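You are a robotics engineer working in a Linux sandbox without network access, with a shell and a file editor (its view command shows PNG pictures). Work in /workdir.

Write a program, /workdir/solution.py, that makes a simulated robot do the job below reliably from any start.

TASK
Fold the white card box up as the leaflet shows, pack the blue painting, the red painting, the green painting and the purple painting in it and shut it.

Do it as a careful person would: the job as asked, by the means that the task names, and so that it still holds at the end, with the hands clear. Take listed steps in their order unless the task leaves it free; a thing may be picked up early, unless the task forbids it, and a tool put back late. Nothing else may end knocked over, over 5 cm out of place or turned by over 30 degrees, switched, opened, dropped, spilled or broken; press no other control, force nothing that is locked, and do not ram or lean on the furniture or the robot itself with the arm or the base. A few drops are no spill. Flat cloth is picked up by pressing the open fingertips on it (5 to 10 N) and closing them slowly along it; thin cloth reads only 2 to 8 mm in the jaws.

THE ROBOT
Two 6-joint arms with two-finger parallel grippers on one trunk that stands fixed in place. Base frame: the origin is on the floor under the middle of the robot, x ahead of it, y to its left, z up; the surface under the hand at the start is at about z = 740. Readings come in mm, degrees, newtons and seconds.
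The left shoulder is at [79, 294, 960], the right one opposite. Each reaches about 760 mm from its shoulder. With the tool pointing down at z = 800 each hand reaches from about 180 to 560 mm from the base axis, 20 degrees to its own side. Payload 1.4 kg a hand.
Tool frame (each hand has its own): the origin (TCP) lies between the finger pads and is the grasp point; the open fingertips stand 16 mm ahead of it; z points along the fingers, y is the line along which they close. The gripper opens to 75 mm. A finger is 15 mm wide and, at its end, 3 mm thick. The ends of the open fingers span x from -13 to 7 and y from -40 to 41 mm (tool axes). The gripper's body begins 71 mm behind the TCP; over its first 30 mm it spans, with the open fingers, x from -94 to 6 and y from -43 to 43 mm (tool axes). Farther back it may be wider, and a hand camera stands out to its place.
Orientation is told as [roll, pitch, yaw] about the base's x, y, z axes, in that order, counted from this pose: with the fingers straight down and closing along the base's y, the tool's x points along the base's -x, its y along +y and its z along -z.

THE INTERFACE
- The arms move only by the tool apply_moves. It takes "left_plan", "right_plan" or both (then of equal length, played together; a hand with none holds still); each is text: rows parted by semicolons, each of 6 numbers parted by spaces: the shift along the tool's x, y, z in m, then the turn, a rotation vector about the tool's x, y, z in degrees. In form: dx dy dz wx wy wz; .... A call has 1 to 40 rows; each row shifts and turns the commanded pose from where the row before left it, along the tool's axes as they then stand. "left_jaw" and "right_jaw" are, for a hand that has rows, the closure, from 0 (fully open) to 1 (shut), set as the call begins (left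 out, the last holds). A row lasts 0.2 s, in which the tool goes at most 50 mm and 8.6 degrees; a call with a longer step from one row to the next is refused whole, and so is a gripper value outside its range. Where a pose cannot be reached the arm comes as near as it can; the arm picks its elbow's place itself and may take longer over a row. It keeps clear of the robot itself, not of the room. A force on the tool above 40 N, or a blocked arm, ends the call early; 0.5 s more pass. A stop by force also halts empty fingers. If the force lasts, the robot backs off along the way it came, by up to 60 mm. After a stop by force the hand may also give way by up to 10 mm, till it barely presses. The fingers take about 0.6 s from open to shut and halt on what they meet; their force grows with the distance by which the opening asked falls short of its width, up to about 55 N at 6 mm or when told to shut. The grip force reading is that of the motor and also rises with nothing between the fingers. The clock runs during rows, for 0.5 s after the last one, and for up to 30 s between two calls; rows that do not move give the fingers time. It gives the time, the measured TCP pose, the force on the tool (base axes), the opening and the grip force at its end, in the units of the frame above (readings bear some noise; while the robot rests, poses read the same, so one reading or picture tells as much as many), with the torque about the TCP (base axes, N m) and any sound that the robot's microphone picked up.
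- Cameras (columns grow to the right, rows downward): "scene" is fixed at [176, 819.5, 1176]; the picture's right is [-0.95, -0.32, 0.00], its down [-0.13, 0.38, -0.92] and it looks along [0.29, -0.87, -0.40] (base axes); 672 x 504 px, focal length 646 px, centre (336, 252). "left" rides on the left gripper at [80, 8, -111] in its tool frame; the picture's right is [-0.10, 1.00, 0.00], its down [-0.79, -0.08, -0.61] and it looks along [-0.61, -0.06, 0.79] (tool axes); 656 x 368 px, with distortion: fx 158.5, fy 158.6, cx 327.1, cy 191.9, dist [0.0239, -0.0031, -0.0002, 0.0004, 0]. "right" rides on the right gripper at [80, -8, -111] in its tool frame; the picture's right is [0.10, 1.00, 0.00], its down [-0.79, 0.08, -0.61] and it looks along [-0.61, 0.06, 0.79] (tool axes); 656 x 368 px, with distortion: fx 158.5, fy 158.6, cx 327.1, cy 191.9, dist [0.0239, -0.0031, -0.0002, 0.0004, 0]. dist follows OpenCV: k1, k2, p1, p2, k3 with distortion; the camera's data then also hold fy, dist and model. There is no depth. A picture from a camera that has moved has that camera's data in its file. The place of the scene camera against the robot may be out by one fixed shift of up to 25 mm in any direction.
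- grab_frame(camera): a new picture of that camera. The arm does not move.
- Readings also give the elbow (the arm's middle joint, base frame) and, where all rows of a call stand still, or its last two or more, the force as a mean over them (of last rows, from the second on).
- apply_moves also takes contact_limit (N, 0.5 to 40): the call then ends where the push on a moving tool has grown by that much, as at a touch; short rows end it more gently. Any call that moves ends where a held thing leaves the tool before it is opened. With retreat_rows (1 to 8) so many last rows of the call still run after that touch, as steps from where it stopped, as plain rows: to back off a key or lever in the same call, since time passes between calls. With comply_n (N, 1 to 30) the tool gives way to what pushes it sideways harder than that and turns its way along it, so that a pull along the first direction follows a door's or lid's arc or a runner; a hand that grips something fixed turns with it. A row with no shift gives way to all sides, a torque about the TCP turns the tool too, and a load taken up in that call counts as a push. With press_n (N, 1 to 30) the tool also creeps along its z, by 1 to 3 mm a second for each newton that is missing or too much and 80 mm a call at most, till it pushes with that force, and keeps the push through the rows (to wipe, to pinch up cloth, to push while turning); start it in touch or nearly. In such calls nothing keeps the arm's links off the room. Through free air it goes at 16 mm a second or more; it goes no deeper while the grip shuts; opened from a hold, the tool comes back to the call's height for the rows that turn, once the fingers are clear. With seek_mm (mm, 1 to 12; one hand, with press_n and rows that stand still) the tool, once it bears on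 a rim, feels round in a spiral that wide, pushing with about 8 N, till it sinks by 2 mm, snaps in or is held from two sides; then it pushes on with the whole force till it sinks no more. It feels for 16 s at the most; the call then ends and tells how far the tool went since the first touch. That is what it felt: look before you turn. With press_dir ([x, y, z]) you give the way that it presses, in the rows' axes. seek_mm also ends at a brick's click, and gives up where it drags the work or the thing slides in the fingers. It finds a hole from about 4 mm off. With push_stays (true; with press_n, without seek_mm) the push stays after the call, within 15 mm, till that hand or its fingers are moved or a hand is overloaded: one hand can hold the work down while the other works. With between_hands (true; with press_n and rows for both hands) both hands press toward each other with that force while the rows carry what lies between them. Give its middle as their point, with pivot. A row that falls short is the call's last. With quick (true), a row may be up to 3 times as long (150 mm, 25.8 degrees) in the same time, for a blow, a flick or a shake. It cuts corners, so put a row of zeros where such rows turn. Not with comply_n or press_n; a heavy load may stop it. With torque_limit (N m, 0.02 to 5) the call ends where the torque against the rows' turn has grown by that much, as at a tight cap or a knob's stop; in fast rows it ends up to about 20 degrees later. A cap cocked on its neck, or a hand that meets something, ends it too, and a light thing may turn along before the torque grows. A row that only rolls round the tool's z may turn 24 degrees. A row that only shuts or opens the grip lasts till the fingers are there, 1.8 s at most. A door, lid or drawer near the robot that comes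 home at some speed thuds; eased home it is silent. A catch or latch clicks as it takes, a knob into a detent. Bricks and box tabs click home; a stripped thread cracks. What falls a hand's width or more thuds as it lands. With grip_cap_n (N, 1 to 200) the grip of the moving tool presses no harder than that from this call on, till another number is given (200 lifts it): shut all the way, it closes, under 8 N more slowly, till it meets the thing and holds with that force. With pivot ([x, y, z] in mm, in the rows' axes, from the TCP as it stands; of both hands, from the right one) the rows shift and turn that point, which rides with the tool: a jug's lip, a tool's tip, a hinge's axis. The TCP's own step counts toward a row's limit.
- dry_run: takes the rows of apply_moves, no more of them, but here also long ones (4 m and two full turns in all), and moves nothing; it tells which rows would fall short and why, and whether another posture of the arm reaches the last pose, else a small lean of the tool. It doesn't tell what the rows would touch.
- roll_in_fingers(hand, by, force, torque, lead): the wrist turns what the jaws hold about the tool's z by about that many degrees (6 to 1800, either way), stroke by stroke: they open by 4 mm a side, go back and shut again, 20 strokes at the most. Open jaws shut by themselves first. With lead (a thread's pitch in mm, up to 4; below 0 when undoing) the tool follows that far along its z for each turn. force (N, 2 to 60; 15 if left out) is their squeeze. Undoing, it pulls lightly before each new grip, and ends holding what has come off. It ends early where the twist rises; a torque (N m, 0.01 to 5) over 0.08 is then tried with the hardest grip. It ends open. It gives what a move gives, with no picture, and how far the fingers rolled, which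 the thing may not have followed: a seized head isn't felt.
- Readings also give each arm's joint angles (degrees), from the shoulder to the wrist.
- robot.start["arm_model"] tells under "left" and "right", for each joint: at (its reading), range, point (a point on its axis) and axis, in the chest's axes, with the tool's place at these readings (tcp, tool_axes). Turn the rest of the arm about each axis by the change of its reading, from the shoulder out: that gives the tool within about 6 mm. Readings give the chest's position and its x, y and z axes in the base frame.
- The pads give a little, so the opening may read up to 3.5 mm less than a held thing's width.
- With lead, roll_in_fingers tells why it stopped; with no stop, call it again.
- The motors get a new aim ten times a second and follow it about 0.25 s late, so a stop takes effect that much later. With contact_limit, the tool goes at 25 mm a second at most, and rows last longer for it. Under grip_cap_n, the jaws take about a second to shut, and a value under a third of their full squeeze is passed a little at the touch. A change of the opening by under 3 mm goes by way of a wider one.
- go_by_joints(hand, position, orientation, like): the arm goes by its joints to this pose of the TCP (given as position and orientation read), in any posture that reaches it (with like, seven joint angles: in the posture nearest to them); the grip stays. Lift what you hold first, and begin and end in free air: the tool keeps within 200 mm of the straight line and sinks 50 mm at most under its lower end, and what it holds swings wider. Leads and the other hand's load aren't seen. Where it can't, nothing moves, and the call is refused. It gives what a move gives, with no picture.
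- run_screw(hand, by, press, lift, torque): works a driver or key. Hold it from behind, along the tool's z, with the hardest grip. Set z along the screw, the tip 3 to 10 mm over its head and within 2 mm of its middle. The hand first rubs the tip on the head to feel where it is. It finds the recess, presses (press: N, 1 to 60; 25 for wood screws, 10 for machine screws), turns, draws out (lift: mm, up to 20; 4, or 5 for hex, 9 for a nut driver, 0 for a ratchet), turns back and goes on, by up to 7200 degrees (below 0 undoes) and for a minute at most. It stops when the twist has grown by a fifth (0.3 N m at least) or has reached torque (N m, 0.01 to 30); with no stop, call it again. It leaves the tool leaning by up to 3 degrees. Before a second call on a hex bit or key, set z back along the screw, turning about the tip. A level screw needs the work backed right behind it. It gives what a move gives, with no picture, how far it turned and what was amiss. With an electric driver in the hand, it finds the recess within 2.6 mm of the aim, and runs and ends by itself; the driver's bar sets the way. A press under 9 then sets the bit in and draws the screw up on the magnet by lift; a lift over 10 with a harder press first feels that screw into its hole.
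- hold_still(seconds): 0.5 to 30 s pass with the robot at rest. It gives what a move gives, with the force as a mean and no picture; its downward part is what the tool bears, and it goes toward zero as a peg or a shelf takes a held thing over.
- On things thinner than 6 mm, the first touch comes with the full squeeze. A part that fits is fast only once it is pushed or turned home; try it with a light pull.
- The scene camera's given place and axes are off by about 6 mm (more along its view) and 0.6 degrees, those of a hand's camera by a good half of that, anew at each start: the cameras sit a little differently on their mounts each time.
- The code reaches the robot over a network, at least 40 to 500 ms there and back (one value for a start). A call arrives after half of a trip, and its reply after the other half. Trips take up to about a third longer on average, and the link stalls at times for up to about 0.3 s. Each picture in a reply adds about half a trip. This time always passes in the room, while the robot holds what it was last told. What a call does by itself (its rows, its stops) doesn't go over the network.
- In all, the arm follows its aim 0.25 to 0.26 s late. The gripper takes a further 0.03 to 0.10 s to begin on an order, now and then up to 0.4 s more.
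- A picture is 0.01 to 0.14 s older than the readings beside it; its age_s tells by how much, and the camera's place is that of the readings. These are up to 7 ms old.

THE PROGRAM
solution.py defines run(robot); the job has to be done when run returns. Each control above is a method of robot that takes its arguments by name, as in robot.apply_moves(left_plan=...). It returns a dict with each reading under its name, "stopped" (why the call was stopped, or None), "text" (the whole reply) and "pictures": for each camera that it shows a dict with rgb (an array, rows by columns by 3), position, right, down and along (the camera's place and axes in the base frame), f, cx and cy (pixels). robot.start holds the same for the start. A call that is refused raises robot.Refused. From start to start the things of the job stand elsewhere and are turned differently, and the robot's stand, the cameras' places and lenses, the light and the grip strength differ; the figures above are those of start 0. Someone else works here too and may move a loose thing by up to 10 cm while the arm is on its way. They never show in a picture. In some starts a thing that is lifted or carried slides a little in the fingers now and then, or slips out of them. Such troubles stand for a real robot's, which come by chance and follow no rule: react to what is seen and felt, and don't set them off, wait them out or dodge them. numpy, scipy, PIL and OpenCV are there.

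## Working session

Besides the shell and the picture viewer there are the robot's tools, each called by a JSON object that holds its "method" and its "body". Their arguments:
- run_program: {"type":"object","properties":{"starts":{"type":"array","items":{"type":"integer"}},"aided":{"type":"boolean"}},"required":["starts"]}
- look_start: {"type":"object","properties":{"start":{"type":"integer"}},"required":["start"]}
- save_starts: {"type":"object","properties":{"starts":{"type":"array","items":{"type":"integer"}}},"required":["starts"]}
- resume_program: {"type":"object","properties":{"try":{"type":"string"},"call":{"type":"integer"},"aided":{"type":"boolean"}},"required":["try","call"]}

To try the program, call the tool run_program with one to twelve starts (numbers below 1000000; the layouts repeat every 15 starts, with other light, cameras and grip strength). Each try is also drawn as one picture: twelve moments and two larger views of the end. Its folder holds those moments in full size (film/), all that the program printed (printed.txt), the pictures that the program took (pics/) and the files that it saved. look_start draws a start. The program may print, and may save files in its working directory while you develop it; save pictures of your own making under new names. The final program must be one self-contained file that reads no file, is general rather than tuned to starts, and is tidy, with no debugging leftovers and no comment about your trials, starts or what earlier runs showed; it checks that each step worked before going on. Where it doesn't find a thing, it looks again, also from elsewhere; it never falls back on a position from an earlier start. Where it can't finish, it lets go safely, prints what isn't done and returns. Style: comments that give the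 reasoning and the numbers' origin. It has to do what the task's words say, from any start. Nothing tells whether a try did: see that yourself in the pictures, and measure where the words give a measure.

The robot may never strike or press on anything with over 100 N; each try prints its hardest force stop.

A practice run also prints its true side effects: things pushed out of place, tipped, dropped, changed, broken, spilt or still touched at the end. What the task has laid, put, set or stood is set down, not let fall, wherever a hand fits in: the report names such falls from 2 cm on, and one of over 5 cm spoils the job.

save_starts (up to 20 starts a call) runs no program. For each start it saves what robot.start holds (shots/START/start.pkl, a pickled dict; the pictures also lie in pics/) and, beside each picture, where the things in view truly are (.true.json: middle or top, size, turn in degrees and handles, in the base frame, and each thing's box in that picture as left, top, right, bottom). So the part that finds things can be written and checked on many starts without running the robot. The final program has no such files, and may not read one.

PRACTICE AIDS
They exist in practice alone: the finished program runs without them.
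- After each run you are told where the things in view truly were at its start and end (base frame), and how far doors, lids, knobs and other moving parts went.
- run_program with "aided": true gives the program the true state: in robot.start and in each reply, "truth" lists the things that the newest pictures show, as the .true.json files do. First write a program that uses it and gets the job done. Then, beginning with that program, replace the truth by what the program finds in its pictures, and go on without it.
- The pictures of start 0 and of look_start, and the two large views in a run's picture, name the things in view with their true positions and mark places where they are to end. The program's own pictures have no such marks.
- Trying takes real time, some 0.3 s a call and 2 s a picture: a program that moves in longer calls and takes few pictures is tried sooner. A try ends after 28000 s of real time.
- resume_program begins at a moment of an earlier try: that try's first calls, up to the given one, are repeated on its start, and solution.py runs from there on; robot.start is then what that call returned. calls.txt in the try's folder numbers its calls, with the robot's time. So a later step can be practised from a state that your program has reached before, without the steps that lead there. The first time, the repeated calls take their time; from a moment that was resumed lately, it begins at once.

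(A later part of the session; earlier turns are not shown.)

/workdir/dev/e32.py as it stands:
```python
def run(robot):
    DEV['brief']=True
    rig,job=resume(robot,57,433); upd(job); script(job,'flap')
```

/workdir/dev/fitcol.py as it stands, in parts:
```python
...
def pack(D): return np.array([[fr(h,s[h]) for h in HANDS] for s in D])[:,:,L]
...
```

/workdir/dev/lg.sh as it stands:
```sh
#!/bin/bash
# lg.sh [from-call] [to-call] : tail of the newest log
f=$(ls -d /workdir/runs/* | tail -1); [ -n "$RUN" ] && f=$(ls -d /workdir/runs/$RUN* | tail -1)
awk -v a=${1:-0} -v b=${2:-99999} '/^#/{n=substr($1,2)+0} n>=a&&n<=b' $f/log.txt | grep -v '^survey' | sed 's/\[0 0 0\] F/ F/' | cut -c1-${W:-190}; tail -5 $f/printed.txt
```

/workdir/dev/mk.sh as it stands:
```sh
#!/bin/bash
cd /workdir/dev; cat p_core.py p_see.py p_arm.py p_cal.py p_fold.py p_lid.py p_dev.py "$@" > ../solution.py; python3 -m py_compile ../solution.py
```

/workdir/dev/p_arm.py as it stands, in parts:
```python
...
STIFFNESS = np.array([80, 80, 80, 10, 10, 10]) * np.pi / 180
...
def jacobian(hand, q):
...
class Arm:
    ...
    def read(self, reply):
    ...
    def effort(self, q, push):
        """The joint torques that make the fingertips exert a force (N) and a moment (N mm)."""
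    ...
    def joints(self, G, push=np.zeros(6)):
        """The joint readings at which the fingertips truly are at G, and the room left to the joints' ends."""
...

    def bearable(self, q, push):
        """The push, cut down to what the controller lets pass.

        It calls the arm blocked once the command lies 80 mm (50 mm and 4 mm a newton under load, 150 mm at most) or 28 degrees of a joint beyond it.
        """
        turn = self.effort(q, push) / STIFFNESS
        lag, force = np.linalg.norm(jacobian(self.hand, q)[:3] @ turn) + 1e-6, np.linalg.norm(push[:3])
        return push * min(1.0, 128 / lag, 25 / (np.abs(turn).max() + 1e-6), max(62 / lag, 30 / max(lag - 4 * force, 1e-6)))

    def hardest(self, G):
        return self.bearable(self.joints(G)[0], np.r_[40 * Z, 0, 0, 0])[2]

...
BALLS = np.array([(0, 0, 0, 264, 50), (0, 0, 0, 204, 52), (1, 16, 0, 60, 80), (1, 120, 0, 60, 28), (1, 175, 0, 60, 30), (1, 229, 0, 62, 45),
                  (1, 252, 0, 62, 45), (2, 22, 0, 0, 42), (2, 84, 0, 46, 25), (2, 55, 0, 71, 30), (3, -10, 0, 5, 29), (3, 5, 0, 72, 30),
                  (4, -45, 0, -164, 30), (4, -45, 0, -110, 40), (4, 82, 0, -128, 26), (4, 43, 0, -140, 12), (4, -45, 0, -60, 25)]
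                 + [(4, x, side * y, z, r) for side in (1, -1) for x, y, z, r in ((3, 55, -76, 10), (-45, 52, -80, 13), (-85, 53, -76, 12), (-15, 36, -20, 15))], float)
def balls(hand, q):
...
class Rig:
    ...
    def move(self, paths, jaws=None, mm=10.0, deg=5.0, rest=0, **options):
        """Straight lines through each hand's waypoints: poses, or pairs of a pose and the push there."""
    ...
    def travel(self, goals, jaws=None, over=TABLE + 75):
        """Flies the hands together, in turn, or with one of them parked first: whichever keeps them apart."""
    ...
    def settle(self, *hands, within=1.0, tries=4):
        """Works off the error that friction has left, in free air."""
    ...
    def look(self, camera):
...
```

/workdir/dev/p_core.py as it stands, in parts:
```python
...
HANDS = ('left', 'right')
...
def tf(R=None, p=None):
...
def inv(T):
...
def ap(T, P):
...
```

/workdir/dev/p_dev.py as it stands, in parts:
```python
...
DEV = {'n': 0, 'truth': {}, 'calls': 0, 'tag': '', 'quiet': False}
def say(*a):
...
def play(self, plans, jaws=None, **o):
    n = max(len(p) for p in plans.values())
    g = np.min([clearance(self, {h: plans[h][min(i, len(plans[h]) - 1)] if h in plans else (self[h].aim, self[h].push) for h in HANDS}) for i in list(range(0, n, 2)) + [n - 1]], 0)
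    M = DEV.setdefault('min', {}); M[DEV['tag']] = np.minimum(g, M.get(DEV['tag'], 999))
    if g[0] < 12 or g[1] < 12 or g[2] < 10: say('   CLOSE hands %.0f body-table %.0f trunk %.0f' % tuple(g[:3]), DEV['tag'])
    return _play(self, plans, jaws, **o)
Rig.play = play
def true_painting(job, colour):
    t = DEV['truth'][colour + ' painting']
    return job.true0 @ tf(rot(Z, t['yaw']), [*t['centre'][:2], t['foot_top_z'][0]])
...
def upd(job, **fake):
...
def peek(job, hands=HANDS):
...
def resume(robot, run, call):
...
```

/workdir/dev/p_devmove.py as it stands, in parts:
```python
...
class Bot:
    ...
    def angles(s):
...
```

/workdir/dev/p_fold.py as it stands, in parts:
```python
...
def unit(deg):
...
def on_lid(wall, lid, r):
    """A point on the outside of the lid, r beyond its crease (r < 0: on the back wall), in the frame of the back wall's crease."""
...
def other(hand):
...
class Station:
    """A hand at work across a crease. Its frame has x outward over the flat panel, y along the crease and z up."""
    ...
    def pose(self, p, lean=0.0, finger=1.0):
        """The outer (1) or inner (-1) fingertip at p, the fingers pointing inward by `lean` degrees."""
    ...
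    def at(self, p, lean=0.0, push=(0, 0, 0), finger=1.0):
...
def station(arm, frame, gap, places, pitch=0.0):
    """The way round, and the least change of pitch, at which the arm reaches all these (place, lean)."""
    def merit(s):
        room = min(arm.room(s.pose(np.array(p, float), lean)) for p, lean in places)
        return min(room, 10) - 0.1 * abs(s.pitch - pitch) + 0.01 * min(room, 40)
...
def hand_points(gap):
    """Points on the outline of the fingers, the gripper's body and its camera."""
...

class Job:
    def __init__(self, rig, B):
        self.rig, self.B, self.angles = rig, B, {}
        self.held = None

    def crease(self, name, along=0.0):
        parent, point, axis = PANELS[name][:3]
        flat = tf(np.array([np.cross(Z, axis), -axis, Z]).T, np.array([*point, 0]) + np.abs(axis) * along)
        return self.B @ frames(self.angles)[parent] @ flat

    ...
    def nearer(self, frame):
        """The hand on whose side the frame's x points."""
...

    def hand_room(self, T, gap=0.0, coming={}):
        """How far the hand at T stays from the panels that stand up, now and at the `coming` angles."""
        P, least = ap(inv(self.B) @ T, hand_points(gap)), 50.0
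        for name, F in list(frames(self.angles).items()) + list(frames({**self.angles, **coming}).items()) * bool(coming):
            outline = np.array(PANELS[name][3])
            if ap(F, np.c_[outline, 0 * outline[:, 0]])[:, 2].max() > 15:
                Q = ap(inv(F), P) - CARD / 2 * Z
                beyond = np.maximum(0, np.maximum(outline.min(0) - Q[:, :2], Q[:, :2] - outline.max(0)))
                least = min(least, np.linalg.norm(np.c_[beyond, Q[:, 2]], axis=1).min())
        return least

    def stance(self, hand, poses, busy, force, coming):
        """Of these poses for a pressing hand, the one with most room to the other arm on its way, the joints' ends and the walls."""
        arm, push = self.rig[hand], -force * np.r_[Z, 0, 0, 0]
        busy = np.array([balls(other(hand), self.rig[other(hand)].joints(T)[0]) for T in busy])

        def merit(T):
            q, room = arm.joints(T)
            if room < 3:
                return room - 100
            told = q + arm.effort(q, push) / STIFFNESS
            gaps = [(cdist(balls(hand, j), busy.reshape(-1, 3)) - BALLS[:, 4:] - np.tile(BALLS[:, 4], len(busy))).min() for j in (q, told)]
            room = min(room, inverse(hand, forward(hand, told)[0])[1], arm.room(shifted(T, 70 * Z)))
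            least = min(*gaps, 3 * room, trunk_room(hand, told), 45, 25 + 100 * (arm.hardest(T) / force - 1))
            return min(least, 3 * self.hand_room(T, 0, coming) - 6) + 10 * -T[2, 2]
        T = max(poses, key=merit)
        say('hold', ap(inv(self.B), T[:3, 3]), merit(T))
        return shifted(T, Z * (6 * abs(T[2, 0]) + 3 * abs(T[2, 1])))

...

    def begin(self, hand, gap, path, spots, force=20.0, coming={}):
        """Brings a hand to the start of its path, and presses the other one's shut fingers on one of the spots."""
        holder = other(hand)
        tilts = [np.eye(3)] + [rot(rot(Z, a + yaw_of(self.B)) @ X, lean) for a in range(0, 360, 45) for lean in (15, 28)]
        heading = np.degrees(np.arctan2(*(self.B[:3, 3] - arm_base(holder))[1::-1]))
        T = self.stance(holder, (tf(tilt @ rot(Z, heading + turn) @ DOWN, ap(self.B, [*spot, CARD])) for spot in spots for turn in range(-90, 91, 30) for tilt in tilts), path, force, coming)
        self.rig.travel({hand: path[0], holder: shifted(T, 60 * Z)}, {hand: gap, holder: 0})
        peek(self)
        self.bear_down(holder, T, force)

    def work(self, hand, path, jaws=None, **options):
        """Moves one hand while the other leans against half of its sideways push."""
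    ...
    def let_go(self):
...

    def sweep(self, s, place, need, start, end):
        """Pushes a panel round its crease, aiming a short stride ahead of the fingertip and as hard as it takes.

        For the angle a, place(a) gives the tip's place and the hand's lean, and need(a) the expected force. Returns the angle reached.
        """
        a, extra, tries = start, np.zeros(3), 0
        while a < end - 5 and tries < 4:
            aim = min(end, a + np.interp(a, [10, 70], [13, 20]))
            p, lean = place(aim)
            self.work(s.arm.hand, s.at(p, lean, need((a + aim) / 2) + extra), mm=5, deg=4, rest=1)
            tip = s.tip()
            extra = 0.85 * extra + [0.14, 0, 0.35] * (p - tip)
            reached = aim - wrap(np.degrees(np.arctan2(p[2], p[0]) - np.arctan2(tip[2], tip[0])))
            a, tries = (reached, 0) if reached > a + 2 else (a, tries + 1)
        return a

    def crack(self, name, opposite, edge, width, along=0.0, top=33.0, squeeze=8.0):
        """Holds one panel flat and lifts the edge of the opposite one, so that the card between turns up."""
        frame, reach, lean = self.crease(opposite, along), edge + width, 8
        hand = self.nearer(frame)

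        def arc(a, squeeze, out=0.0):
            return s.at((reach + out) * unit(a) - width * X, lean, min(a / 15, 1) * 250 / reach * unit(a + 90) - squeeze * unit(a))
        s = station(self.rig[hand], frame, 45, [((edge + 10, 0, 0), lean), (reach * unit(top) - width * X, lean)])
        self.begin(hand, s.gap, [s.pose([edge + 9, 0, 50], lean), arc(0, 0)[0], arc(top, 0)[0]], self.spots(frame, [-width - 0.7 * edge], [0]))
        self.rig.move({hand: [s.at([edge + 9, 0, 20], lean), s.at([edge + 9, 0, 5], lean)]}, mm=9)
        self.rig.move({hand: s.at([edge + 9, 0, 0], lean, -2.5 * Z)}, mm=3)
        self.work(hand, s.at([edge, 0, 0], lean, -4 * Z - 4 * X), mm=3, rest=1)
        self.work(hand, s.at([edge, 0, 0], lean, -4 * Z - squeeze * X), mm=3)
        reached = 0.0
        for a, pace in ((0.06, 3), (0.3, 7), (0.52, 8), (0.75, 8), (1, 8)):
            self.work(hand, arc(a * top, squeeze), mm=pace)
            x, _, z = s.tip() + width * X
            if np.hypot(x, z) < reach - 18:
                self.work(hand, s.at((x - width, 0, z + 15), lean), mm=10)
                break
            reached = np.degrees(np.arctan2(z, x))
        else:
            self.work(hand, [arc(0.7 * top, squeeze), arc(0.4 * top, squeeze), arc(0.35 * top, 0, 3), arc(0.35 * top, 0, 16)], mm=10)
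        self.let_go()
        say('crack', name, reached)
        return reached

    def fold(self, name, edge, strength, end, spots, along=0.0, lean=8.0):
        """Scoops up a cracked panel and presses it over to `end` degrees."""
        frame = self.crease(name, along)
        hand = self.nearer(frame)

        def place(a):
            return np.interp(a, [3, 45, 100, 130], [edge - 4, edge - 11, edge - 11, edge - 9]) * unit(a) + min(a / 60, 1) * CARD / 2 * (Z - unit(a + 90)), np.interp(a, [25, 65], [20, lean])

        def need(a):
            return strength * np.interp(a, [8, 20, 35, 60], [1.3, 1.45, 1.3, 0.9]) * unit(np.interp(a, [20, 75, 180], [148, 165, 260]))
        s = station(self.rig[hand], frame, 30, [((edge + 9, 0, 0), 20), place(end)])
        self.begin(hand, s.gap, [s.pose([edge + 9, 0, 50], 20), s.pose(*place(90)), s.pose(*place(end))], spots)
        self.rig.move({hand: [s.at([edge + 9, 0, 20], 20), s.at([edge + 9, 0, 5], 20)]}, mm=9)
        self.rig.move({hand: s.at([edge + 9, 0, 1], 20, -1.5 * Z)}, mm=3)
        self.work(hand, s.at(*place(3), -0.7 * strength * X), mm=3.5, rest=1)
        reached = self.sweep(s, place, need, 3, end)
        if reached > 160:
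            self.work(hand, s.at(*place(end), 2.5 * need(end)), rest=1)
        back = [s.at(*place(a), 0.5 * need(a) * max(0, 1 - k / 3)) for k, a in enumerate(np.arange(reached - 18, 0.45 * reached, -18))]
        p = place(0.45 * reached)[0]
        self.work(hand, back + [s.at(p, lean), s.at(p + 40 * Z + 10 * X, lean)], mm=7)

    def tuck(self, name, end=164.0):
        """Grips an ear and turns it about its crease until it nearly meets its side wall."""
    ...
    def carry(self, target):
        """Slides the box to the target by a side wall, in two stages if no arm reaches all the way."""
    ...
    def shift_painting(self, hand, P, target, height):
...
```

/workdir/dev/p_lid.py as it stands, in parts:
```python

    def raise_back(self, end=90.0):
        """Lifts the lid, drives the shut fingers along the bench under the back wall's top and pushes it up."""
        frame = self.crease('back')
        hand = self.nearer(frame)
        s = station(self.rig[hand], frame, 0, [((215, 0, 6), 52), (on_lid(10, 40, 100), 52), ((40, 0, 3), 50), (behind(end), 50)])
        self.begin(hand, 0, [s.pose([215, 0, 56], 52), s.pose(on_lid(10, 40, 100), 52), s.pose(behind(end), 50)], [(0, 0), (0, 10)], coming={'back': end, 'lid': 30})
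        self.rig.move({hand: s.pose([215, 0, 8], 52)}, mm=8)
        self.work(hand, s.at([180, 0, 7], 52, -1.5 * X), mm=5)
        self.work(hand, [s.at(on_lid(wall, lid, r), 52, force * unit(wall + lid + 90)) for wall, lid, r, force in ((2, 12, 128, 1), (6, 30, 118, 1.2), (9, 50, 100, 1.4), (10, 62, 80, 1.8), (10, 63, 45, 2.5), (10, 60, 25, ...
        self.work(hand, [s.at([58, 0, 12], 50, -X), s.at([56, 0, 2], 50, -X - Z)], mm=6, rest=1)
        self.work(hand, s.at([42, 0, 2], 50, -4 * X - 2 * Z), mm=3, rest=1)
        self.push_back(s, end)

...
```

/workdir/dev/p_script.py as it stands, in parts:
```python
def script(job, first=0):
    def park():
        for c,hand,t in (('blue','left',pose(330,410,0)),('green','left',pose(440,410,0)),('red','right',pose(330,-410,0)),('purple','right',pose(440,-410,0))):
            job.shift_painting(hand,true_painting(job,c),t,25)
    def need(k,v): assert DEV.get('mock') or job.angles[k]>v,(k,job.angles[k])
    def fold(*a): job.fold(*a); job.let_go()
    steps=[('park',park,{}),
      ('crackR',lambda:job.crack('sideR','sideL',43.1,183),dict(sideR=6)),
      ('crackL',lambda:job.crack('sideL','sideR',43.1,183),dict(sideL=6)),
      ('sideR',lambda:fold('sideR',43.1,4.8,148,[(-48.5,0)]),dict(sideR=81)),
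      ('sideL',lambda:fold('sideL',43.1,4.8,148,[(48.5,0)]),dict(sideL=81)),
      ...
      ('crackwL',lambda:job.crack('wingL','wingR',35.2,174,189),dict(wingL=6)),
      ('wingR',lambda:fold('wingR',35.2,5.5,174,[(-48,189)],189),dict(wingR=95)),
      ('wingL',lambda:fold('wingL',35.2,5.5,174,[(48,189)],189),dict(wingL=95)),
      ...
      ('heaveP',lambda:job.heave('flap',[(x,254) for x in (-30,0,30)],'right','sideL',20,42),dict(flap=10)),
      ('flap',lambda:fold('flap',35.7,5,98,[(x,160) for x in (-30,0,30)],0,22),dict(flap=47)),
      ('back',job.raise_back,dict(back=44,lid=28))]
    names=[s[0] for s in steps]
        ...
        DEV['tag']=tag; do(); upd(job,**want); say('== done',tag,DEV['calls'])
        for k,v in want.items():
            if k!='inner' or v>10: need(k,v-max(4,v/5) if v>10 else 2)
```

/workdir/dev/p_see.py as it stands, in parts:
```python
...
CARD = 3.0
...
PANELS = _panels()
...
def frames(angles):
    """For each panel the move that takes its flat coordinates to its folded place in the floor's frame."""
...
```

View /tmp/a.png

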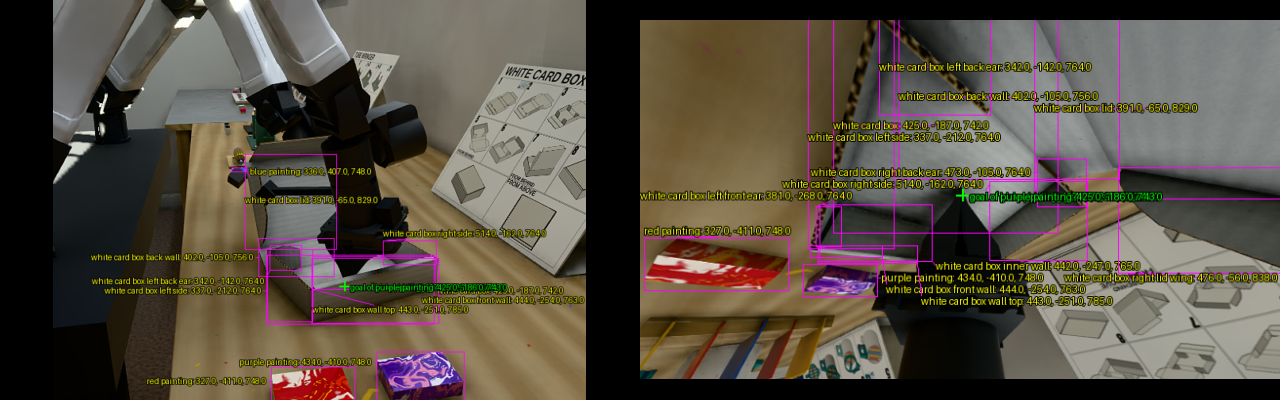

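```bash
cd /workdir/dev; python3 - <<'E'
import re
s=open('p_fold.py').read()
s=s.replace('''    def hand_room(self, T, gap=0.0, coming={}):
        """How far the hand at T stays from the panels that stand up, now and at the `coming` angles."""
        P, least = ap(inv(self.B) @ T, hand_points(gap)), 50.0
        for name, F in list(frames(self.angles).items()) + list(frames({**self.angles, **coming}).items()) * bool(coming):
            outline = np.array(PANELS[name][3])
            if ap(F, np.c_[outline, 0 * outline[:, 0]])[:, 2].max() > 15:
                Q = ap(inv(F), P) - CARD / 2 * Z
                beyond = np.maximum(0, np.maximum(outline.min(0) - Q[:, :2], Q[:, :2] - outline.max(0)))
                least = min(least, np.linalg.norm(np.c_[beyond, Q[:, 2]], axis=1).min())
        return least
''','''    def standing(self, coming=()):
        """For each panel that stands up, now or at one of the `coming` sets of angles: the move into its frame, and its bounds there."""
        out = {}
        for change in ({}, *coming):
            for name, F in frames({**self.angles, **change}).items():
                outline = np.array(PANELS[name][3])
                if ap(F, np.c_[outline, 0 * outline[:, 0]])[:, 2].max() > 15:
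                    out[name, F.tobytes()] = (inv(self.B @ F), np.r_[outline.min(0), CARD / 2], np.r_[outline.max(0), CARD / 2])
        return list(out.values())
''')
s=s.replace('''class Job:
''','''def hand_room(T, gap, panels):
    """How far the hand at T stays from these panels."""
    P, least = ap(T, hand_points(gap)), 50.0
    for into, low, high in panels:
        Q = ap(into, P)
        least = min(least, np.linalg.norm(Q - np.clip(Q, low, high), axis=1).min())
    return least


class Job:
''')
s=s.replace("arm, push = self.rig[hand], -force * np.r_[Z, 0, 0, 0]\n        busy","arm, push, panels = self.rig[hand], -force * np.r_[Z, 0, 0, 0], self.standing(coming)\n        busy")
s=s.replace("3 * self.hand_room(T, 0, coming) - 6","3 * hand_room(T, 0, panels) - 6")
s=s.replace("force=20.0, coming={})","force=20.0, coming=())")
s=s.replace("for p, lean in places)","for p, *rest in places)").replace("s.pose(np.array(p, float), lean)) for p, *rest","s.pose(np.array(p, float), *rest)) for p, *rest")
a=s.index('    def sweep('); b=s.index('    def crack(')
s=s[:a]+'''    def sweep(self, s, place, need, start, end):
        """Pushes a panel round its crease, aiming a short stride ahead of the fingertip and as hard as it takes.

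        For the angle a, place(a) gives the tip's place and the hand's lean, and need(a) the expected force. Returns the angle reached.
        """
        a, extra, tries = start, np.zeros(3), 0
        while a < end - 5 and tries < 4:
            aim = min(end, a + np.interp(a, [10, 70], [13, 20]))
            p, lean = place(aim)
            T, push = s.at(p, lean, need((a + aim) / 2) + extra)
            self.work(s.arm.hand, (T, s.arm.bearable(s.arm.joints(T)[0], push, stuck=True)), mm=5, deg=4, rest=1)
            tip = s.tip()
            passed = [b for b in np.arange(start, aim + 40) if (tip - place(b)[0]) @ need(b) >= 0]
            reached = max(passed, default=start)
            extra = (0.5 if reached > a + 8 else 0.9) * extra + [0.14, 0, 0.3] * (p - tip)
            say('     sweep', aim, reached, p - tip, extra)
            a, tries = (reached, 0) if reached > a + 2 else (a, tries + 1)
        return a

'''+s[b:]
a=s.index('        def place(a):\n            return np.interp(a, [3, 45'); b=s.index('        reached = self.sweep(s, place, need, 3, end)')
s=s[:a]+'''        def place(a):
            """At first the panel's edge rides on the finger's pad; once it is steeper than the pad, the tip bears on its face."""
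            slant = np.interp(a, [45, 80], [32, lean])
            depth = np.interp(a, [5, 25, 55, 100, 130], [3, 7, 11, 11, 9])
            return CARD / 2 * (Z - unit(a + 90)) + edge * unit(a) - depth * unit(max(a, 90 - slant)), slant

        def need(a):
            return strength * np.interp(a, [5, 15, 30, 60], [0.8, 1.35, 1.15, 0.9]) * unit(np.interp(a, [50, 75, 180], [148, 165, 260]))
        s = station(self.rig[hand], frame, 30, [((edge + 9, 0, 0), 32), place(end)])
        self.begin(hand, s.gap, [s.pose([edge + 9, 0, 50], 32), s.pose(*place(90)), s.pose(*place(end))], spots)
        self.rig.move({hand: [s.at([edge + 9, 0, 20], 32), s.at([edge + 9, 0, 5], 32)]}, mm=9)
        self.rig.move({hand: s.at([edge + 9, 0, 1.5], 32, -1.5 * Z)}, mm=3)
        self.work(hand, s.at([edge - 3, 0, 1.5], 32, -0.8 * strength * X - Z), mm=3.5, rest=1)
'''+s[b:].replace('need, 3, end)','need, 8, end)',1)
s=s.replace("s.at(p + 40 * Z + 10 * X, lean)], mm=7)\n","s.at(p + 40 * Z + 10 * X, lean)], mm=7)\n        self.let_go()\n")
open('p_fold.py','w').write(s)

s=open('p_arm.py').read()
a=s.index('    def bearable('); b=s.index('    def hardest(')
s=s[:a]+'''    def bearable(self, q, push, stuck=False):
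        """The push, cut down to what the controller lets pass, if need be with the arm `stuck` where it is.

        It calls the arm blocked once the command lies 80 mm (50 mm and 4 mm a newton under load, 150 mm at most) or 28 degrees of a joint beyond it.
        """
        share = np.linspace(0, 1, 41)
        turn = share[:, None] * self.effort(q, push) / STIFFNESS + stuck * (q - self.q)
        lag = np.linalg.norm(turn @ jacobian(self.hand, q)[:3].T, axis=1)
        fits = (lag < np.clip(30 + 4 * share * np.linalg.norm(push[:3]), 62, 128) + 8 * stuck) & (np.abs(turn).max(1) < 25)
        return push * share[fits].max(initial=0)

'''+s[b:]
open('p_arm.py','w').write(s)

s=open('p_lid.py').read()
s=s.replace("[(0, 0), (0, 10)], coming={'back': end, 'lid': 30})","[(0, 0), (0, -10), (0, -20)], coming=[{'back': a, 'lid': 30} for a in np.linspace(40, end, 7)])")
s=s.replace("end=90.0","end=88.0")
s+='''
    def shut(self):
        """One hand props the front wall while the other brings the back wall and the lid over; then the first tucks the flap in."""
        back, front = self.crease('back'), self.crease('front')
        rear = self.nearer(back)
        fore, wall, lid = other(rear), self.angles['back'], self.angles['lid']
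        k = station(self.rig[rear], back, 36, [((190, 0, 90), 52, -1), (on_lid(wall, lid, 22), 52, -1), (on_lid(90, 85, 22), 35, -1), ((-50, 0, 46), 15, -1)])
        f = station(self.rig[fore], front, 0, [((30, 0, 80), 45), ((4, 0, 28), 45), ((-10, 0, 52), 7), ((-40, 0, 46), 5)])
        self.rig.travel({rear: k.pose([190, 0, 90], 52, -1), fore: f.pose([30, 0, 80], 45)}, {rear: 33, fore: 0})
        peek(self)
        first = on_lid(wall, lid, 22)
        self.rig.move({rear: [k.pose(first + 60 * X, 52, -1), k.pose(first + 10 * X, 52, -1)], fore: [f.pose([15, 0, 30], 45), f.pose([6, 0, 28], 45)]}, mm=9)
        for share, force, lean in (((0.3, 0.13), 1.6, 50), ((0.6, 0.26), 3.0, 48), ((0.82, 0.38), 4.4, 45), ((0.97, 0.52), 5.8, 42), ((1, 0.72), 7.5, 38), ((1, 0.9), 9.5, 35), ((1, 1), 12, 35)):
            b, a = np.array([wall, lid]) + np.array(share) * (90 - wall, 85 - lid)
            push = force * unit(b + a + np.interp(b + a, [100, 150], [92, 84]))
            self.rig.move({rear: k.at(on_lid(b, a, 22), lean, push, -1), fore: f.at([3.5, 0, 28], 45, push[0] * X)}, mm=5, rest=1)
        self.rig.move({rear: k.at(on_lid(90, 85, 22), 35, -12 * Z - X, -1), fore: f.at([12, 0, 28], 45)}, mm=4)
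        self.rig.move({fore: [f.at([40, 0, 35], 35), f.at([35, 0, 42], 7)]}, mm=9)
        self.tuck_flap(k, f)

    def tuck_flap(self, k, f):
        rear, fore = k.arm.hand, f.arm.hand
        k.gap = 58
        prop = np.array([4.0, 0, 31])
        self.rig.move({rear: [k.at(prop, 33, -4 * Z - X), k.at(prop, 33, -1.5 * Z - X)]}, {rear: k.gap}, mm=3, rest=2)
        look(self)
        for x, z, lean, force in ((20, 43, 7, 0), (13, 46, 7, 2.5), (6, 51, 8, 4.5), (-3, 53, 11, 5), (-11, 53, 15, 5.5), (-14, 53, 17, 7)):
            self.rig.move({fore: f.at([x, 0, z], lean, -force * unit(10)), rear: k.at(prop, 33, -Z - max(1, force) * X)}, mm=4, rest=1)
        for lean, press in ((27, 5), (21, 9), (16, 11)):
            self.rig.move({fore: f.at([-9, 0, 53], 17, -5 * X + 1.5 * Z), rear: k.at(prop, lean, -press * Z - 5 * X)}, mm=4, deg=3, rest=1)
        self.rig.move({fore: [f.at([5, 0, 56], 15), f.at([0, 0, 80], 8), f.at([-30, 0, 75], 5)], rear: k.at(prop, 16, -8 * Z)}, mm=6)
        self.rig.move({fore: [f.at([-30, 0, 50], 5, -2 * Z), f.at([-30, 0, 45], 5, -10 * Z)]}, mm=4, rest=1)
        self.rig.move({rear: [k.at(prop + 4 * X, 20), k.at([20, 0, 70], 30), k.at([60, 0, 120], 30)]}, mm=8)
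        self.rig.move({fore: [f.at([-30, 0, 46], 5), f.at([-30, 0, 60], 5), f.at([-10, 0, 130], 5)]}, mm=8)
'''
open('p_lid.py','w').write(s)
s=open('p_script.py').read()
s=s.replace("def fold(*a): job.fold(*a); job.let_go()","fold=job.fold\n    def pack():\n        for c,hand,x,z in (('blue','left',39.5,3),('red','right',-39.5,3),('green','left',39.5,19),('purple','right',-39.5,19)):\n            job.shift_painting(hand,true_painting(job,c),job.B@tf(None,[x,0,z]),62)")
s=s.replace("0,22),dict(flap=47))","0,8),dict(flap=47))")
s=s.replace("('back',job.raise_back,dict(back=44,lid=28))]","""('back',job.raise_back,dict(back=44,lid=28)),
      ('carryK',lambda:job.carry(pose(420,0,-90)),{}),
      ('pack',pack,{}),
      ('carryS',lambda:job.carry(pose(400,-40,0)),{}),
      ('shut',job.shut,dict(back=89,lid=89,flap=87))]""")
s=s.replace("def script(job, first=0):","def script(job, first=0, last=None):").replace("        for k,v in want.items():\n","        if tag==last: return\n        for k,v in want.items():\n")
open('p_script.py','w').write(s)
E
sed -i 's/^def run.*/&/' e32.py; ./mk.sh p_script.py e32.py; time python3 mock.py 13 2>&1 | tail -12; grep -E 'hold|CLOSE|REACH' /tmp/mock/log.txt | head -30
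```

```text
148 lines
flap           hands   6 table  43 trunk  61 joints  21 reach  58
back           hands  25 table  21 trunk  48 joints  33 reach  58
carryK         hands 172 table 101 trunk  88 joints   8 reach  13
pack           hands 121 table  86 trunk 134 joints  21 reach  20
carryS         hands 140 table  76 trunk 116 joints  21 reach  20
shut           hands -23 table  46 trunk 113 joints  22 reach  25
hold [0. 160. 3.] 21.8
 CLOSE hands 10 body-table 43 trunk 79 flap
 CLOSE hands 9 body-table 43 trunk 91 flap
 CLOSE hands 11 body-table 43 trunk 97 flap
 CLOSE hands 7 body-table 43 trunk 83 flap
 CLOSE hands 6 body-table 43 trunk 98 flap
hold [0. -20. 3.] 21.84
 CLOSE hands 4 body-table 88 trunk 133 shut
 CLOSE hands -8 body-table 89 trunk 133 shut
 CLOSE hands -15 body-table 89 trunk 133 shut
 CLOSE hands -15 body-table 89 trunk 133 shut
 CLOSE hands -23 body-table 91 trunk 129 shut
 CLOSE hands -0 body-table 94 trunk 125 shut
 CLOSE hands -3 body-table 97 trunk 124 shut
 CLOSE hands 0 body-table 98 trunk 124 shut
 CLOSE hands -18 body-table 98 trunk 124 shut
 CLOSE hands -10 body-table 98 trunk 126 shut
real	0m7.168s
user	0m6.767s
sys	0m0.243s
```

```bash
cd /workdir/dev; python3 - <<'E'
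s=open('p_dev.py').read()
s=s.replace("""    if g[0] < 12 or g[1] < 12 or g[2] < 10: say('   CLOSE hands %.0f body-table %.0f trunk %.0f' % tuple(g[:3]), DEV['tag'])""","""    if g[0] < 12 or g[1] < 12 or g[2] < 10:
        qs = {h: plans[h][-1] if h in plans else (self[h].aim, self[h].push) for h in HANDS}
        D = cdist(*(balls(h, qs[h][0] + self[h].effort(*qs[h]) / STIFFNESS) for h in HANDS)) - BALLS[:, 4] - BALLS[:, 4:]
        i, j = np.unravel_index(D.argmin(), D.shape)
        say('   CLOSE hands %.0f body-table %.0f trunk %.0f' % tuple(g[:3]), DEV['tag'], DEV['calls'], BALLS[i].astype(int), BALLS[j].astype(int))""")
open('p_dev.py','w').write(s)
E
./mk.sh p_script.py e32.py; python3 mock.py 13 >/dev/null; grep -E 'CLOSE|REACH' /tmp/mock/log.txt | tail -10; time python3 opt.py "job.shut()" 340,481,35 "(-120,121,60)" "(-30,31,15)" "dict(sideR=89,sideL=89,front=89,top=89,inner=90,earR=90,earL=90,heelR=88,heelL=88,wingR=97,wingL=97,flap=50,back=44,lid=28)"
```

```text
 CLOSE hands 4 body-table 88 trunk 133 shut 534 [4 -15 -36 -20 15] [4 -15 36 -20 15]
 CLOSE hands -8 body-table 89 trunk 133 shut 535 [4 -15 -36 -20 15] [4 -15 36 -20 15]
 CLOSE hands -15 body-table 89 trunk 133 shut 536 [4 -15 -36 -20 15] [4 -15 36 -20 15]
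 CLOSE hands -15 body-table 89 trunk 133 shut 537 [4 -15 -36 -20 15] [4 -15 36 -20 15]
 CLOSE hands -23 body-table 91 trunk 129 shut 538 [4 -15 -36 -20 15] [4 -15 36 -20 15]
 CLOSE hands -0 body-table 94 trunk 125 shut 539 [4 -45 -52 -80 13] [4 -15 36 -20 15]
 CLOSE hands -3 body-table 97 trunk 124 shut 540 [4 -45 -52 -80 13] [4 -15 36 -20 15]
 CLOSE hands 0 body-table 98 trunk 124 shut 541 [4 3 -55 -76 10] [4 -15 36 -20 15]
 CLOSE hands -18 body-table 98 trunk 124 shut 542 [4 3 -55 -76 10] [4 3 55 -76 10]
 CLOSE hands -10 body-table 98 trunk 126 shut 543 [4 -85 -53 -76 12] [2 55 0 71 30]
-8 (445, -60, -30) [ -8.  52. 100.  29.  15.] []
-8 (445, -120, -30) [ -8.  52. 100.  30.  23.] []
-8 (410, 0, -30) [-8. 52. 65. 28. 24.] []
-9 (410, 60, -30) [-9. 52. 65.  6. -3.] []
-9 (375, 60, -30) [-9. 52. 31. 19. 26.] []
real	0m18.176s
user	0m35.072s
sys	0m0.187s
```

```bash
cd /workdir/dev; python3 - <<'E'
s=open('p_lid.py').read()
a=s.index("        self.rig.move({fore: [f.at([40, 0, 35], 35)")
s=s[:a]+'''        self.rig.move({fore: f.at([45, 0, 50], 40)}, mm=9)
        self.tuck_flap(k, Station(f.arm, front, 0, 0.5))

    def tuck_flap(self, k, f):
        rear, fore = k.arm.hand, f.arm.hand
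        self.rig.move({fore: [f.at([45, 0, 50], 38), f.at([36, 0, 46], 38)]}, {fore: 50}, mm=9, deg=7)
        k.gap = 58
        prop = np.array([4.0, 0, 31])
        self.rig.move({rear: [k.at(prop, 34, -4 * Z - X), k.at(prop, 34, -1.5 * Z - X)]}, {rear: k.gap}, mm=3, rest=2)
        look(self)
        for x, z, lean, force in ((24, 47, 38, 0), (17, 49, 38, 2.5), (10, 52, 39, 4.5), (1, 53, 41, 5), (-7, 53, 43, 5.5), (-10, 53, 45, 6.5)):
            slid = (k.tip()[0] - 1.5) * (force > 4)
            self.rig.move({fore: f.at([x - slid, 0, z], lean, -force * unit(10)), rear: k.at(prop - 2 * X, 34, -Z - max(1, 0.9 * force) * X)}, mm=4, rest=1)
        for lean, press in ((28, 5), (22, 8), (16, 10)):
            self.rig.move({fore: f.at([-5 - slid, 0, 53], 45, -4.5 * X + Z), rear: k.at(prop - 2 * X, lean, -press * Z - 4 * X)}, mm=4, deg=3, rest=1)
        self.rig.move({fore: [f.at([8, 0, 56], 45), f.at([50, 0, 80], 40)], rear: k.at(prop, 16, -10 * Z)}, mm=6)
        self.rig.move({rear: k.at(prop, 14, -13 * Z)}, mm=4, rest=1)
        self.rig.move({rear: [k.at(prop + 4 * X, 20), k.at([20, 0, 70], 30), k.at([60, 0, 120], 30)]}, mm=8)
'''
open('p_lid.py','w').write(s)
s=open('p_script.py').read()
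s=s.replace("(('blue','left',39.5,3),('red','right',-39.5,3),('green','left',39.5,19),('purple','right',-39.5,19))","(('blue','left',-39.5,3),('red','right',39.5,3),('green','left',-39.5,19),('purple','right',39.5,19))")
open('p_script.py','w').write(s)
E
./mk.sh p_script.py e32.py; python3 mock.py 13 | tail -2; grep -E 'CLOSE|REACH' /tmp/mock/log.txt | grep -v flap | tail -10; time python3 opt.py "job.shut()" 340,481,35 "(-120,121,60)" "(-45,31,15)" "dict(sideR=89,sideL=89,front=89,top=89,inner=90,earR=90,earL=90,heelR=88,heelL=88,wingR=97,wingL=97,flap=50,back=44,lid=28)"
```

```text
carryS         hands 197 table  76 trunk 116 joints  21 reach  25
shut           hands  17 table  46 trunk 113 joints  25 reach  25
22 (445, 60, -15) [ 22.  54. 125.  21.  25.] []
22 (340, -120, 0) [22. 51. 57. 22. 50.] []
21 (340, -120, -15) [21. 45. 40. 27. 36.] []
20 (375, -120, 0) [20. 52. 92. 23. 38.] []
20 (375, -120, -15) [20. 51. 69. 19. 21.] []
real	0m18.864s
user	0m36.582s
sys	0m0.218s
```

{"method": "resume_program", "body": {"try": "057_start13", "call": 433, "aided": true}}

```text
start 13: the program crashed; ended at 898 s after 39 calls; force stops 0; side effects: none; picture: runs/060_start13/film.png
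truly, at the start (base frame, mm): white card box middle [405.0, -11.0, 741.0], turned -105.0 degrees; blue painting middle [413.0, 195.0, 748.0], turned -118.0 degrees; white card box inside top [407.0, -11.0, 743.0], turned -105.0 degrees; red painting middle [397.0, -276.0, 748.0], turned 41.0 degrees; green painting middle [638.0, 208.0, 748.0], turned 61.0 degrees; purple painting middle [588.0, -276.0, 748.0], turned 140.0 degrees; white card box left front ear middle [345.0, 122.0, 741.0], turned to -0.0 degrees (shut 90.0, open 0.0); white card box wall top middle [294.0, 19.0, 741.0], turned to -0.0 degrees (shut 90.0, open 0.0); white card box inner wall middle [270.0, 25.0, 741.0], turned to 0.0 degrees (shut 90.0, open 0.0); white card box front wall middle [318.0, 12.0, 741.0], turned to -0.0 degrees (shut 90.0, open 0.0); white card box left side middle [435.0, 98.0, 741.0], turned to 0.0 degrees (shut 90.0, open 0.0); white card box right front ear middle [287.0, -96.0, 741.0], turned to -0.0 degrees (shut 90.0, open 0.0); white card box right side middle [376.0, -120.0, 741.0], turned to 0.0 degrees (shut 90.0, open 0.0); white card box left back ear middle [522.0, 75.0, 741.0], turned to 0.0 degrees (shut 90.0, open 0.0); white card box right back ear middle [463.0, -143.0, 741.0], turned to 0.0 degrees (shut 90.0, open 0.0); white card box back wall middle [493.0, -34.0, 741.0], turned to -0.0 degrees (shut 90.0, open 0.0)
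truly, at the end (base frame, mm): white card box middle [425.0, -183.0, 741.0], turned 16.0 degrees; blue painting middle [336.0, 407.0, 748.0], turned 180.0 degrees; white card box inside top [424.0, -182.0, 743.0], turned 16.0 degrees; red painting middle [327.0, -411.0, 748.0], turned -1.0 degrees; purple painting middle [434.0, -410.0, 748.0], turned 180.0 degrees; white card box wall top middle [444.0, -247.0, 785.0], turned to 78.7 degrees (shut 90.0, open 0.0); white card box lid flap middle [377.0, -19.0, 891.0], turned to 47.2 degrees (shut 90.0, open 0.0); white card box inner wall middle [443.0, -243.0, 765.0], turned to 100.1 degrees (shut 90.0, open 0.0); white card box front wall middle [445.0, -250.0, 763.0], turned to 89.4 degrees (shut 90.0, open 0.0); white card box lid middle [386.0, -50.0, 821.0], turned to 17.0 degrees (shut 90.0, open 0.0); white card box left front ear middle [381.0, -265.0, 764.0], turned to 89.7 degrees (shut 90.0, open 0.0); white card box left side middle [337.0, -209.0, 763.0], turned to 88.4 degrees (shut 90.0, open 0.0); white card box right side middle [513.0, -157.0, 763.0], turned to 88.5 degrees (shut 90.0, open 0.0); white card box right lid wing middle [470.0, -37.0, 832.0], turned to 97.5 degrees (shut 90.0, open 0.0); white card box left back ear middle [341.0, -139.0, 764.0], turned to 88.8 degrees (shut 90.0, open 0.0); white card box left lid wing middle [308.0, -85.0, 832.0], turned to 97.5 degrees (shut 90.0, open 0.0)
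truly, parts that move: white card box left front ear turns from 90 (shut) to 0 (open) degrees: -0 at the start, -0 to 89.9 on the way, 89.7 at the end; white card box wall top turns from 90 (shut) to 0 (open) degrees: -0 at the start, -0 to 78.8 on the way, 78.7 at the end; white card box inner wall turns from 90 (shut) to 0 (open) degrees: 0 at the start, 0 to 100.1 on the way, 100.1 at the end; white card box front wall turns from 90 (shut) to 0 (open) degrees: -0 at the start, -0 to 89.4 on the way, 89.4 at the end; white card box left side turns from 90 (shut) to 0 (open) degrees: 0 at the start, 0 to 88.4 on the way, 88.4 at the end; white card box right front ear turns from 90 (shut) to 0 (open) degrees: -0 at the start, -0 to -0 on the way, -0 at the end; white card box right side turns from 90 (shut) to 0 (open) degrees: 0 at the start, 0 to 88.5 on the way, 88.5 at the end; white card box left back ear turns from 90 (shut) to 0 (open) degrees: 0 at the start, 0 to 89.5 on the way, 88.8 at the end
Traceback (most recent call last):
  File "solution.py", line 1371, in run
    rig,job=resume(robot,57,433); upd(job); script(job,'flap')
                                            ~~~~~~^^^^^^^^^^^^
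  File "solution.py", line 1368, in script
    if k!='inner' or v>10: need(k,v-max(4,v/5) if v>10 else 2)
                           ~~~~^^^^^^^^^^^^^^^^^^^^^^^^^^^^^^^
  File "solution.py", line 1329, in need
    def need(k,v): assert DEV.get('mock') or job.angles[k]>v,(k,job.angles[k])
                          ^^^^^^^^^^^^^^^^^^^^^^^^^^^^^^^^^^
AssertionError: ('lid', 17.0)
```

```bash
cd /workdir; dev/lg.sh 433 | cut -c1-150
```

```text
#434 look scene earL=89.9 top=78.8 inner=100.1 front=89.4 sideL=88.4 earR?=89.5 sideR?=88.5 heelL=88.0 heelR?=88.1 wingL=97.6 wingR=97.5 flap=6.7 box(
hold [0. 160. 3.] 21.69
force 20.0
#443 flap l[1 261 9] e[1 1 0] F[-1 8 2] w30 flap=5.8
#444 flap l[1 261 15] e[1 3 0] F[0 9 -3] w31 flap=16.2
 sweep 21.0 14.0 [-3. 0.9 0.7] [-0.4 0. 0.2]
#445 flap l[1 260 16] e[1 4 -2] F[-1 9 -2] w31 flap=19.4
 sweep 27.47 17.0 [-4.5 0.6 2. ] [-1. 0. 0.8]
#446 flap l[1 259 19] e[1 5 0] F[0 9 -3] w31 flap=24.2
 sweep 30.82 22.0 [-4.8 0.5 0.3] [-1.6 0. 0.8]
#447 flap l[1 257 22] e[1 5 0] F[0 9 -3] w31 flap=31.6
 sweep 36.4 29.0 [-4.6 0.4 -0.2] [-2.1 0. 0.7]
#448 flap l[0 252 28] e[0 3 3] F[0 9 1] w31 flap=45.3
 sweep 44.22 42.0 [-3.2 0.1 -3.3] [-1.5 0. -0.6]
#449 flap l[1 226 36] e[1 -15 9] F[-2 5 1] w30 flap=95.3
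 sweep 58.73 93.0 [15.9 1.5 -8.3] [1.5 0. -2.8]
 CLOSE hands 8 body-table 43 trunk 81 flap 449 [4 -15 -36 -20 15] [4 82 0 -128 26]
#450 flap l[2 255 59] e[4 -2 1] F[1 -1 0] w30 flap=48.0
 CLOSE hands 8 body-table 44 trunk 97 flap 450 [4 3 -55 -76 10] [4 82 0 -128 26]
== done flap 453
hold [0. -20. 3.] 22.07
force 20.0
#461 back l[1 249 7] e[1 0 0] F[-2 3 2] w0 flap=50.1
#462 back l[3 119 37] e[3 -2 5] F[0 3 1] w0 back=27.8 lid=34.1
#463 back l[0 129 0] e[1 4 -2] F[-1 5 4] w0 back=21.7 lid=29.8
#464 back l[4 111 0] e[4 0 -2] F[1 3 1] w0 back=25.4 lid=33.3
#465 back l[4 100 14] e[4 -8 7] F[0 2 -3] w0 back=34.1 lid=30.2
 sweep 18.0 35.0 [8.2 4.3 -6.1] [1.1 0. -1.8]
#466 back l[3 98 21] e[3 1 -7] F[1 2 -4] w0 back=42.9 lid=23.0
 sweep 50.92 43.0 [-0.6 3.1 7.3] [0.9 0. 0.6]
#467 back l[2 89 36] e[2 -4 4] F[0 1 -3] w0 back=66.9 lid=17.1
 sweep 59.85 66.0 [4.1 1.8 -3.3] [1.1 0. -0.7]
#468 back l[1 72 42] e[1 -4 1] F[-1 4 -1] w0 heelL=89.5 heelR=89.5 back=89.3
 sweep 85.53 91.0 [4.1 0.9 -1.9] [1.1 0. -0.9]
#469 back l[-1 217 89] e[0 -1 -1] F[0 -1 -1] w0 back=38.5 flap=47.2
== done back 472
                           ~~~~^^^^^^^^^^^^^^^^^^^^^^^^^^^^^^^
  File "solution.py", line 1329, in need
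    def need(k,v): assert DEV.get('mock') or job.angles[k]>v,(k,job.angles[k])
                          ^^^^^^^^^^^^^^^^^^^^^^^^^^^^^^^^^^
AssertionError: ('lid', 17.0)
```

```bash
cd /workdir/dev; python3 - <<'E'
s=open('p_lid.py').read()
a=s.index("    def shut(self)")
s=s[:a]+'''    def shut(self):
        """One hand props the front wall while the other brings the back wall and the lid over; then the first tucks the flap in."""
        back, front = self.crease('back'), self.crease('front')
        rear = self.nearer(back)
        fore, wall, lid = other(rear), self.angles['back'], self.angles['lid']
        first = on_lid(wall, lid, 46)
        k = station(self.rig[rear], back, 58, [((200, 0, 110), 52, -1), (first, 52, -1), (on_lid(90, 69, 47), 34, -1), ((-52, 0, 46), 15, -1)])
        f = station(self.rig[fore], front, 0, [((30, 0, 80), 45), ((4, 0, 28), 45)])
        self.rig.travel({rear: k.pose([200, 0, 110], 52, -1), fore: f.pose([30, 0, 80], 45)}, {rear: k.gap - 2, fore: 0})
        peek(self)
        self.rig.move({rear: [k.pose(first + 70 * X, 52, -1), k.pose(first + 12 * X, 52, -1)], fore: [f.pose([15, 0, 30], 45), f.pose([6, 0, 28], 45)]}, mm=9)
        for b, a, force, lean in ((0.7 * wall + 27, lid + 6, 0.8, 52), (0.35 * wall + 58, lid + 13, 1.6, 50), (90, lid / 2 + 32, 2.6, 46), (90, 55, 3, 40), (90, 69, 3, 34)):
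            push = force * unit(max(180, b + a + 80))
            self.rig.move({rear: k.at(on_lid(b, a, 47), lean, push, -1), fore: f.at([3.5, 0, 28], 45, push[0] * X)}, mm=5, rest=1)
        self.rig.move({rear: k.at(on_lid(90, 69, 47), 34, -2.5 * Z - 0.7 * X, -1), fore: f.at([12, 0, 28], 45)}, mm=4)
        self.rig.move({fore: f.at([50, 0, 50], 40)}, mm=9)
        self.tuck_flap(k, Station(f.arm, front, 0, 0.5))

    def tuck_flap(self, k, f):
        rear, fore = k.arm.hand, f.arm.hand
        self.rig.move({fore: [f.at([50, 0, 50], 38), f.at([36, 0, 46], 38)]}, {fore: 50}, mm=9, deg=7)
        self.rig.settle(rear, within=2)
        peek(self)
        prop = np.array([4.0, 0, 31])
        for x, z, lean, force in ((24, 47, 38, 0), (17, 49, 38, 2.5), (10, 52, 39, 4.5), (1, 53, 41, 5), (-7, 53, 43, 5.5), (-10, 53, 45, 6.5)):
            slid = (k.tip()[0] - 1.5) * (force > 4)
            self.rig.move({fore: f.at([x - slid, 0, z], lean, -force * unit(10)), rear: k.at(prop - 2 * X, 34, -2 * Z - max(1, 0.9 * force) * X)}, mm=4, rest=1)
        for lean, press in ((28, 5), (22, 8), (16, 10)):
            self.rig.move({fore: f.at([-5 - slid, 0, 53], 45, -4.5 * X + Z), rear: k.at(prop - 2 * X, lean, -press * Z - 4 * X)}, mm=4, deg=3, rest=1)
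        self.rig.move({fore: [f.at([8, 0, 56], 45), f.at([50, 0, 80], 40)], rear: k.at(prop, 16, -10 * Z)}, mm=6)
        self.rig.move({rear: k.at(prop, 14, -13 * Z)}, mm=4, rest=1)
        self.rig.move({rear: [k.at(prop + 4 * X, 20), k.at([20, 0, 70], 30), k.at([60, 0, 120], 30)]}, mm=8)
'''
open('p_lid.py','w').write(s)

s=open('p_fold.py').read()
a=s.index('        def place(a):\n            """At first'); b=s.index('        if reached > 160:')
s=s[:a]+'''        def ramp(a):
            """The panel's edge rides up the finger's pad. The tip stays low, where the panel cannot give way all at once."""
            return CARD / 2 * (Z - unit(a + 90)) + edge * unit(a) - np.interp(a, [5, 22, 55], [3, 4.5, edge - 15]) * unit(58), 32

        def place(a):
            return CARD / 2 * (Z - unit(a + 90)) + np.interp(a, [100, 130], [edge - 11, edge - 9]) * unit(a), np.interp(a, [55, 80], [32, lean])

        def need(a):
            return strength * unit(np.interp(a, [55, 180], [150, 260]))
        s = station(self.rig[hand], frame, 30, [((edge + 9, 0, 0), 32), place(end)])
        self.begin(hand, s.gap, [s.pose([edge + 9, 0, 50], 32), s.pose(*place(90)), s.pose(*place(end))], spots)
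        self.rig.move({hand: [s.at([edge + 9, 0, 20], 32), s.at([edge + 9, 0, 5], 32)]}, mm=9)
        self.rig.move({hand: s.at([edge + 9, 0, 1.5], 32, -1.5 * Z)}, mm=3)
        self.work(hand, s.at([edge - 3, 0, 1.5], 32, -strength * X - Z), mm=3.5, rest=1)
        reached = self.sweep(s, ramp, lambda a: 1.8 * strength * unit(np.interp(a, [15, 35], [152, 166])), 8, 55)
        if reached > 40:
            self.work(hand, [s.at(*ramp(55), need(55)), s.at(*place(60), need(60))], mm=4)
            reached = self.sweep(s, place, need, 60, end)
'''+s[b:]
s=s.replace("2.5 * need(end)), rest=1)","3 * need(end)), rest=1)")
open('p_fold.py','w').write(s)
s=open('p_script.py').read()
s=s.replace("43.1,4.8,148","43.1,4.0,148").replace("35.2,5.5,174","35.2,4.4,174").replace("35.7,5,98","35.7,3.6,100").replace("dict(back=44,lid=28)","dict(back=38,lid=17)")
open('p_script.py','w').write(s)
E
cat > e34.py <<'E'
def run(robot):
    DEV['brief']=True
    rig,job=resume(robot,60,472); upd(job); script(job,'carryK','carryS'); DEV['brief']=False; script(job,'shut')
E
./mk.sh p_script.py e34.py; python3 mock.py 13 | tail -4; grep -E 'CLOSE|REACH' /tmp/mock/log.txt | tail
```

```text
carryK         hands 172 table  84 trunk  88 joints  10 reach   8
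pack           hands 182 table  70 trunk 140 joints  21 reach  34
carryS         hands 197 table  76 trunk 116 joints  21 reach  25
shut           hands  17 table -14 trunk 120 joints  25 reach  25
 CLOSE hands 223 body-table -14 trunk 130 shut 525 [4 -15 -36 -20 15] [4 -15 36 -20 15]
 CLOSE hands 186 body-table -9 trunk 130 shut 526 [4 -15 -36 -20 15] [4 -15 36 -20 15]
```

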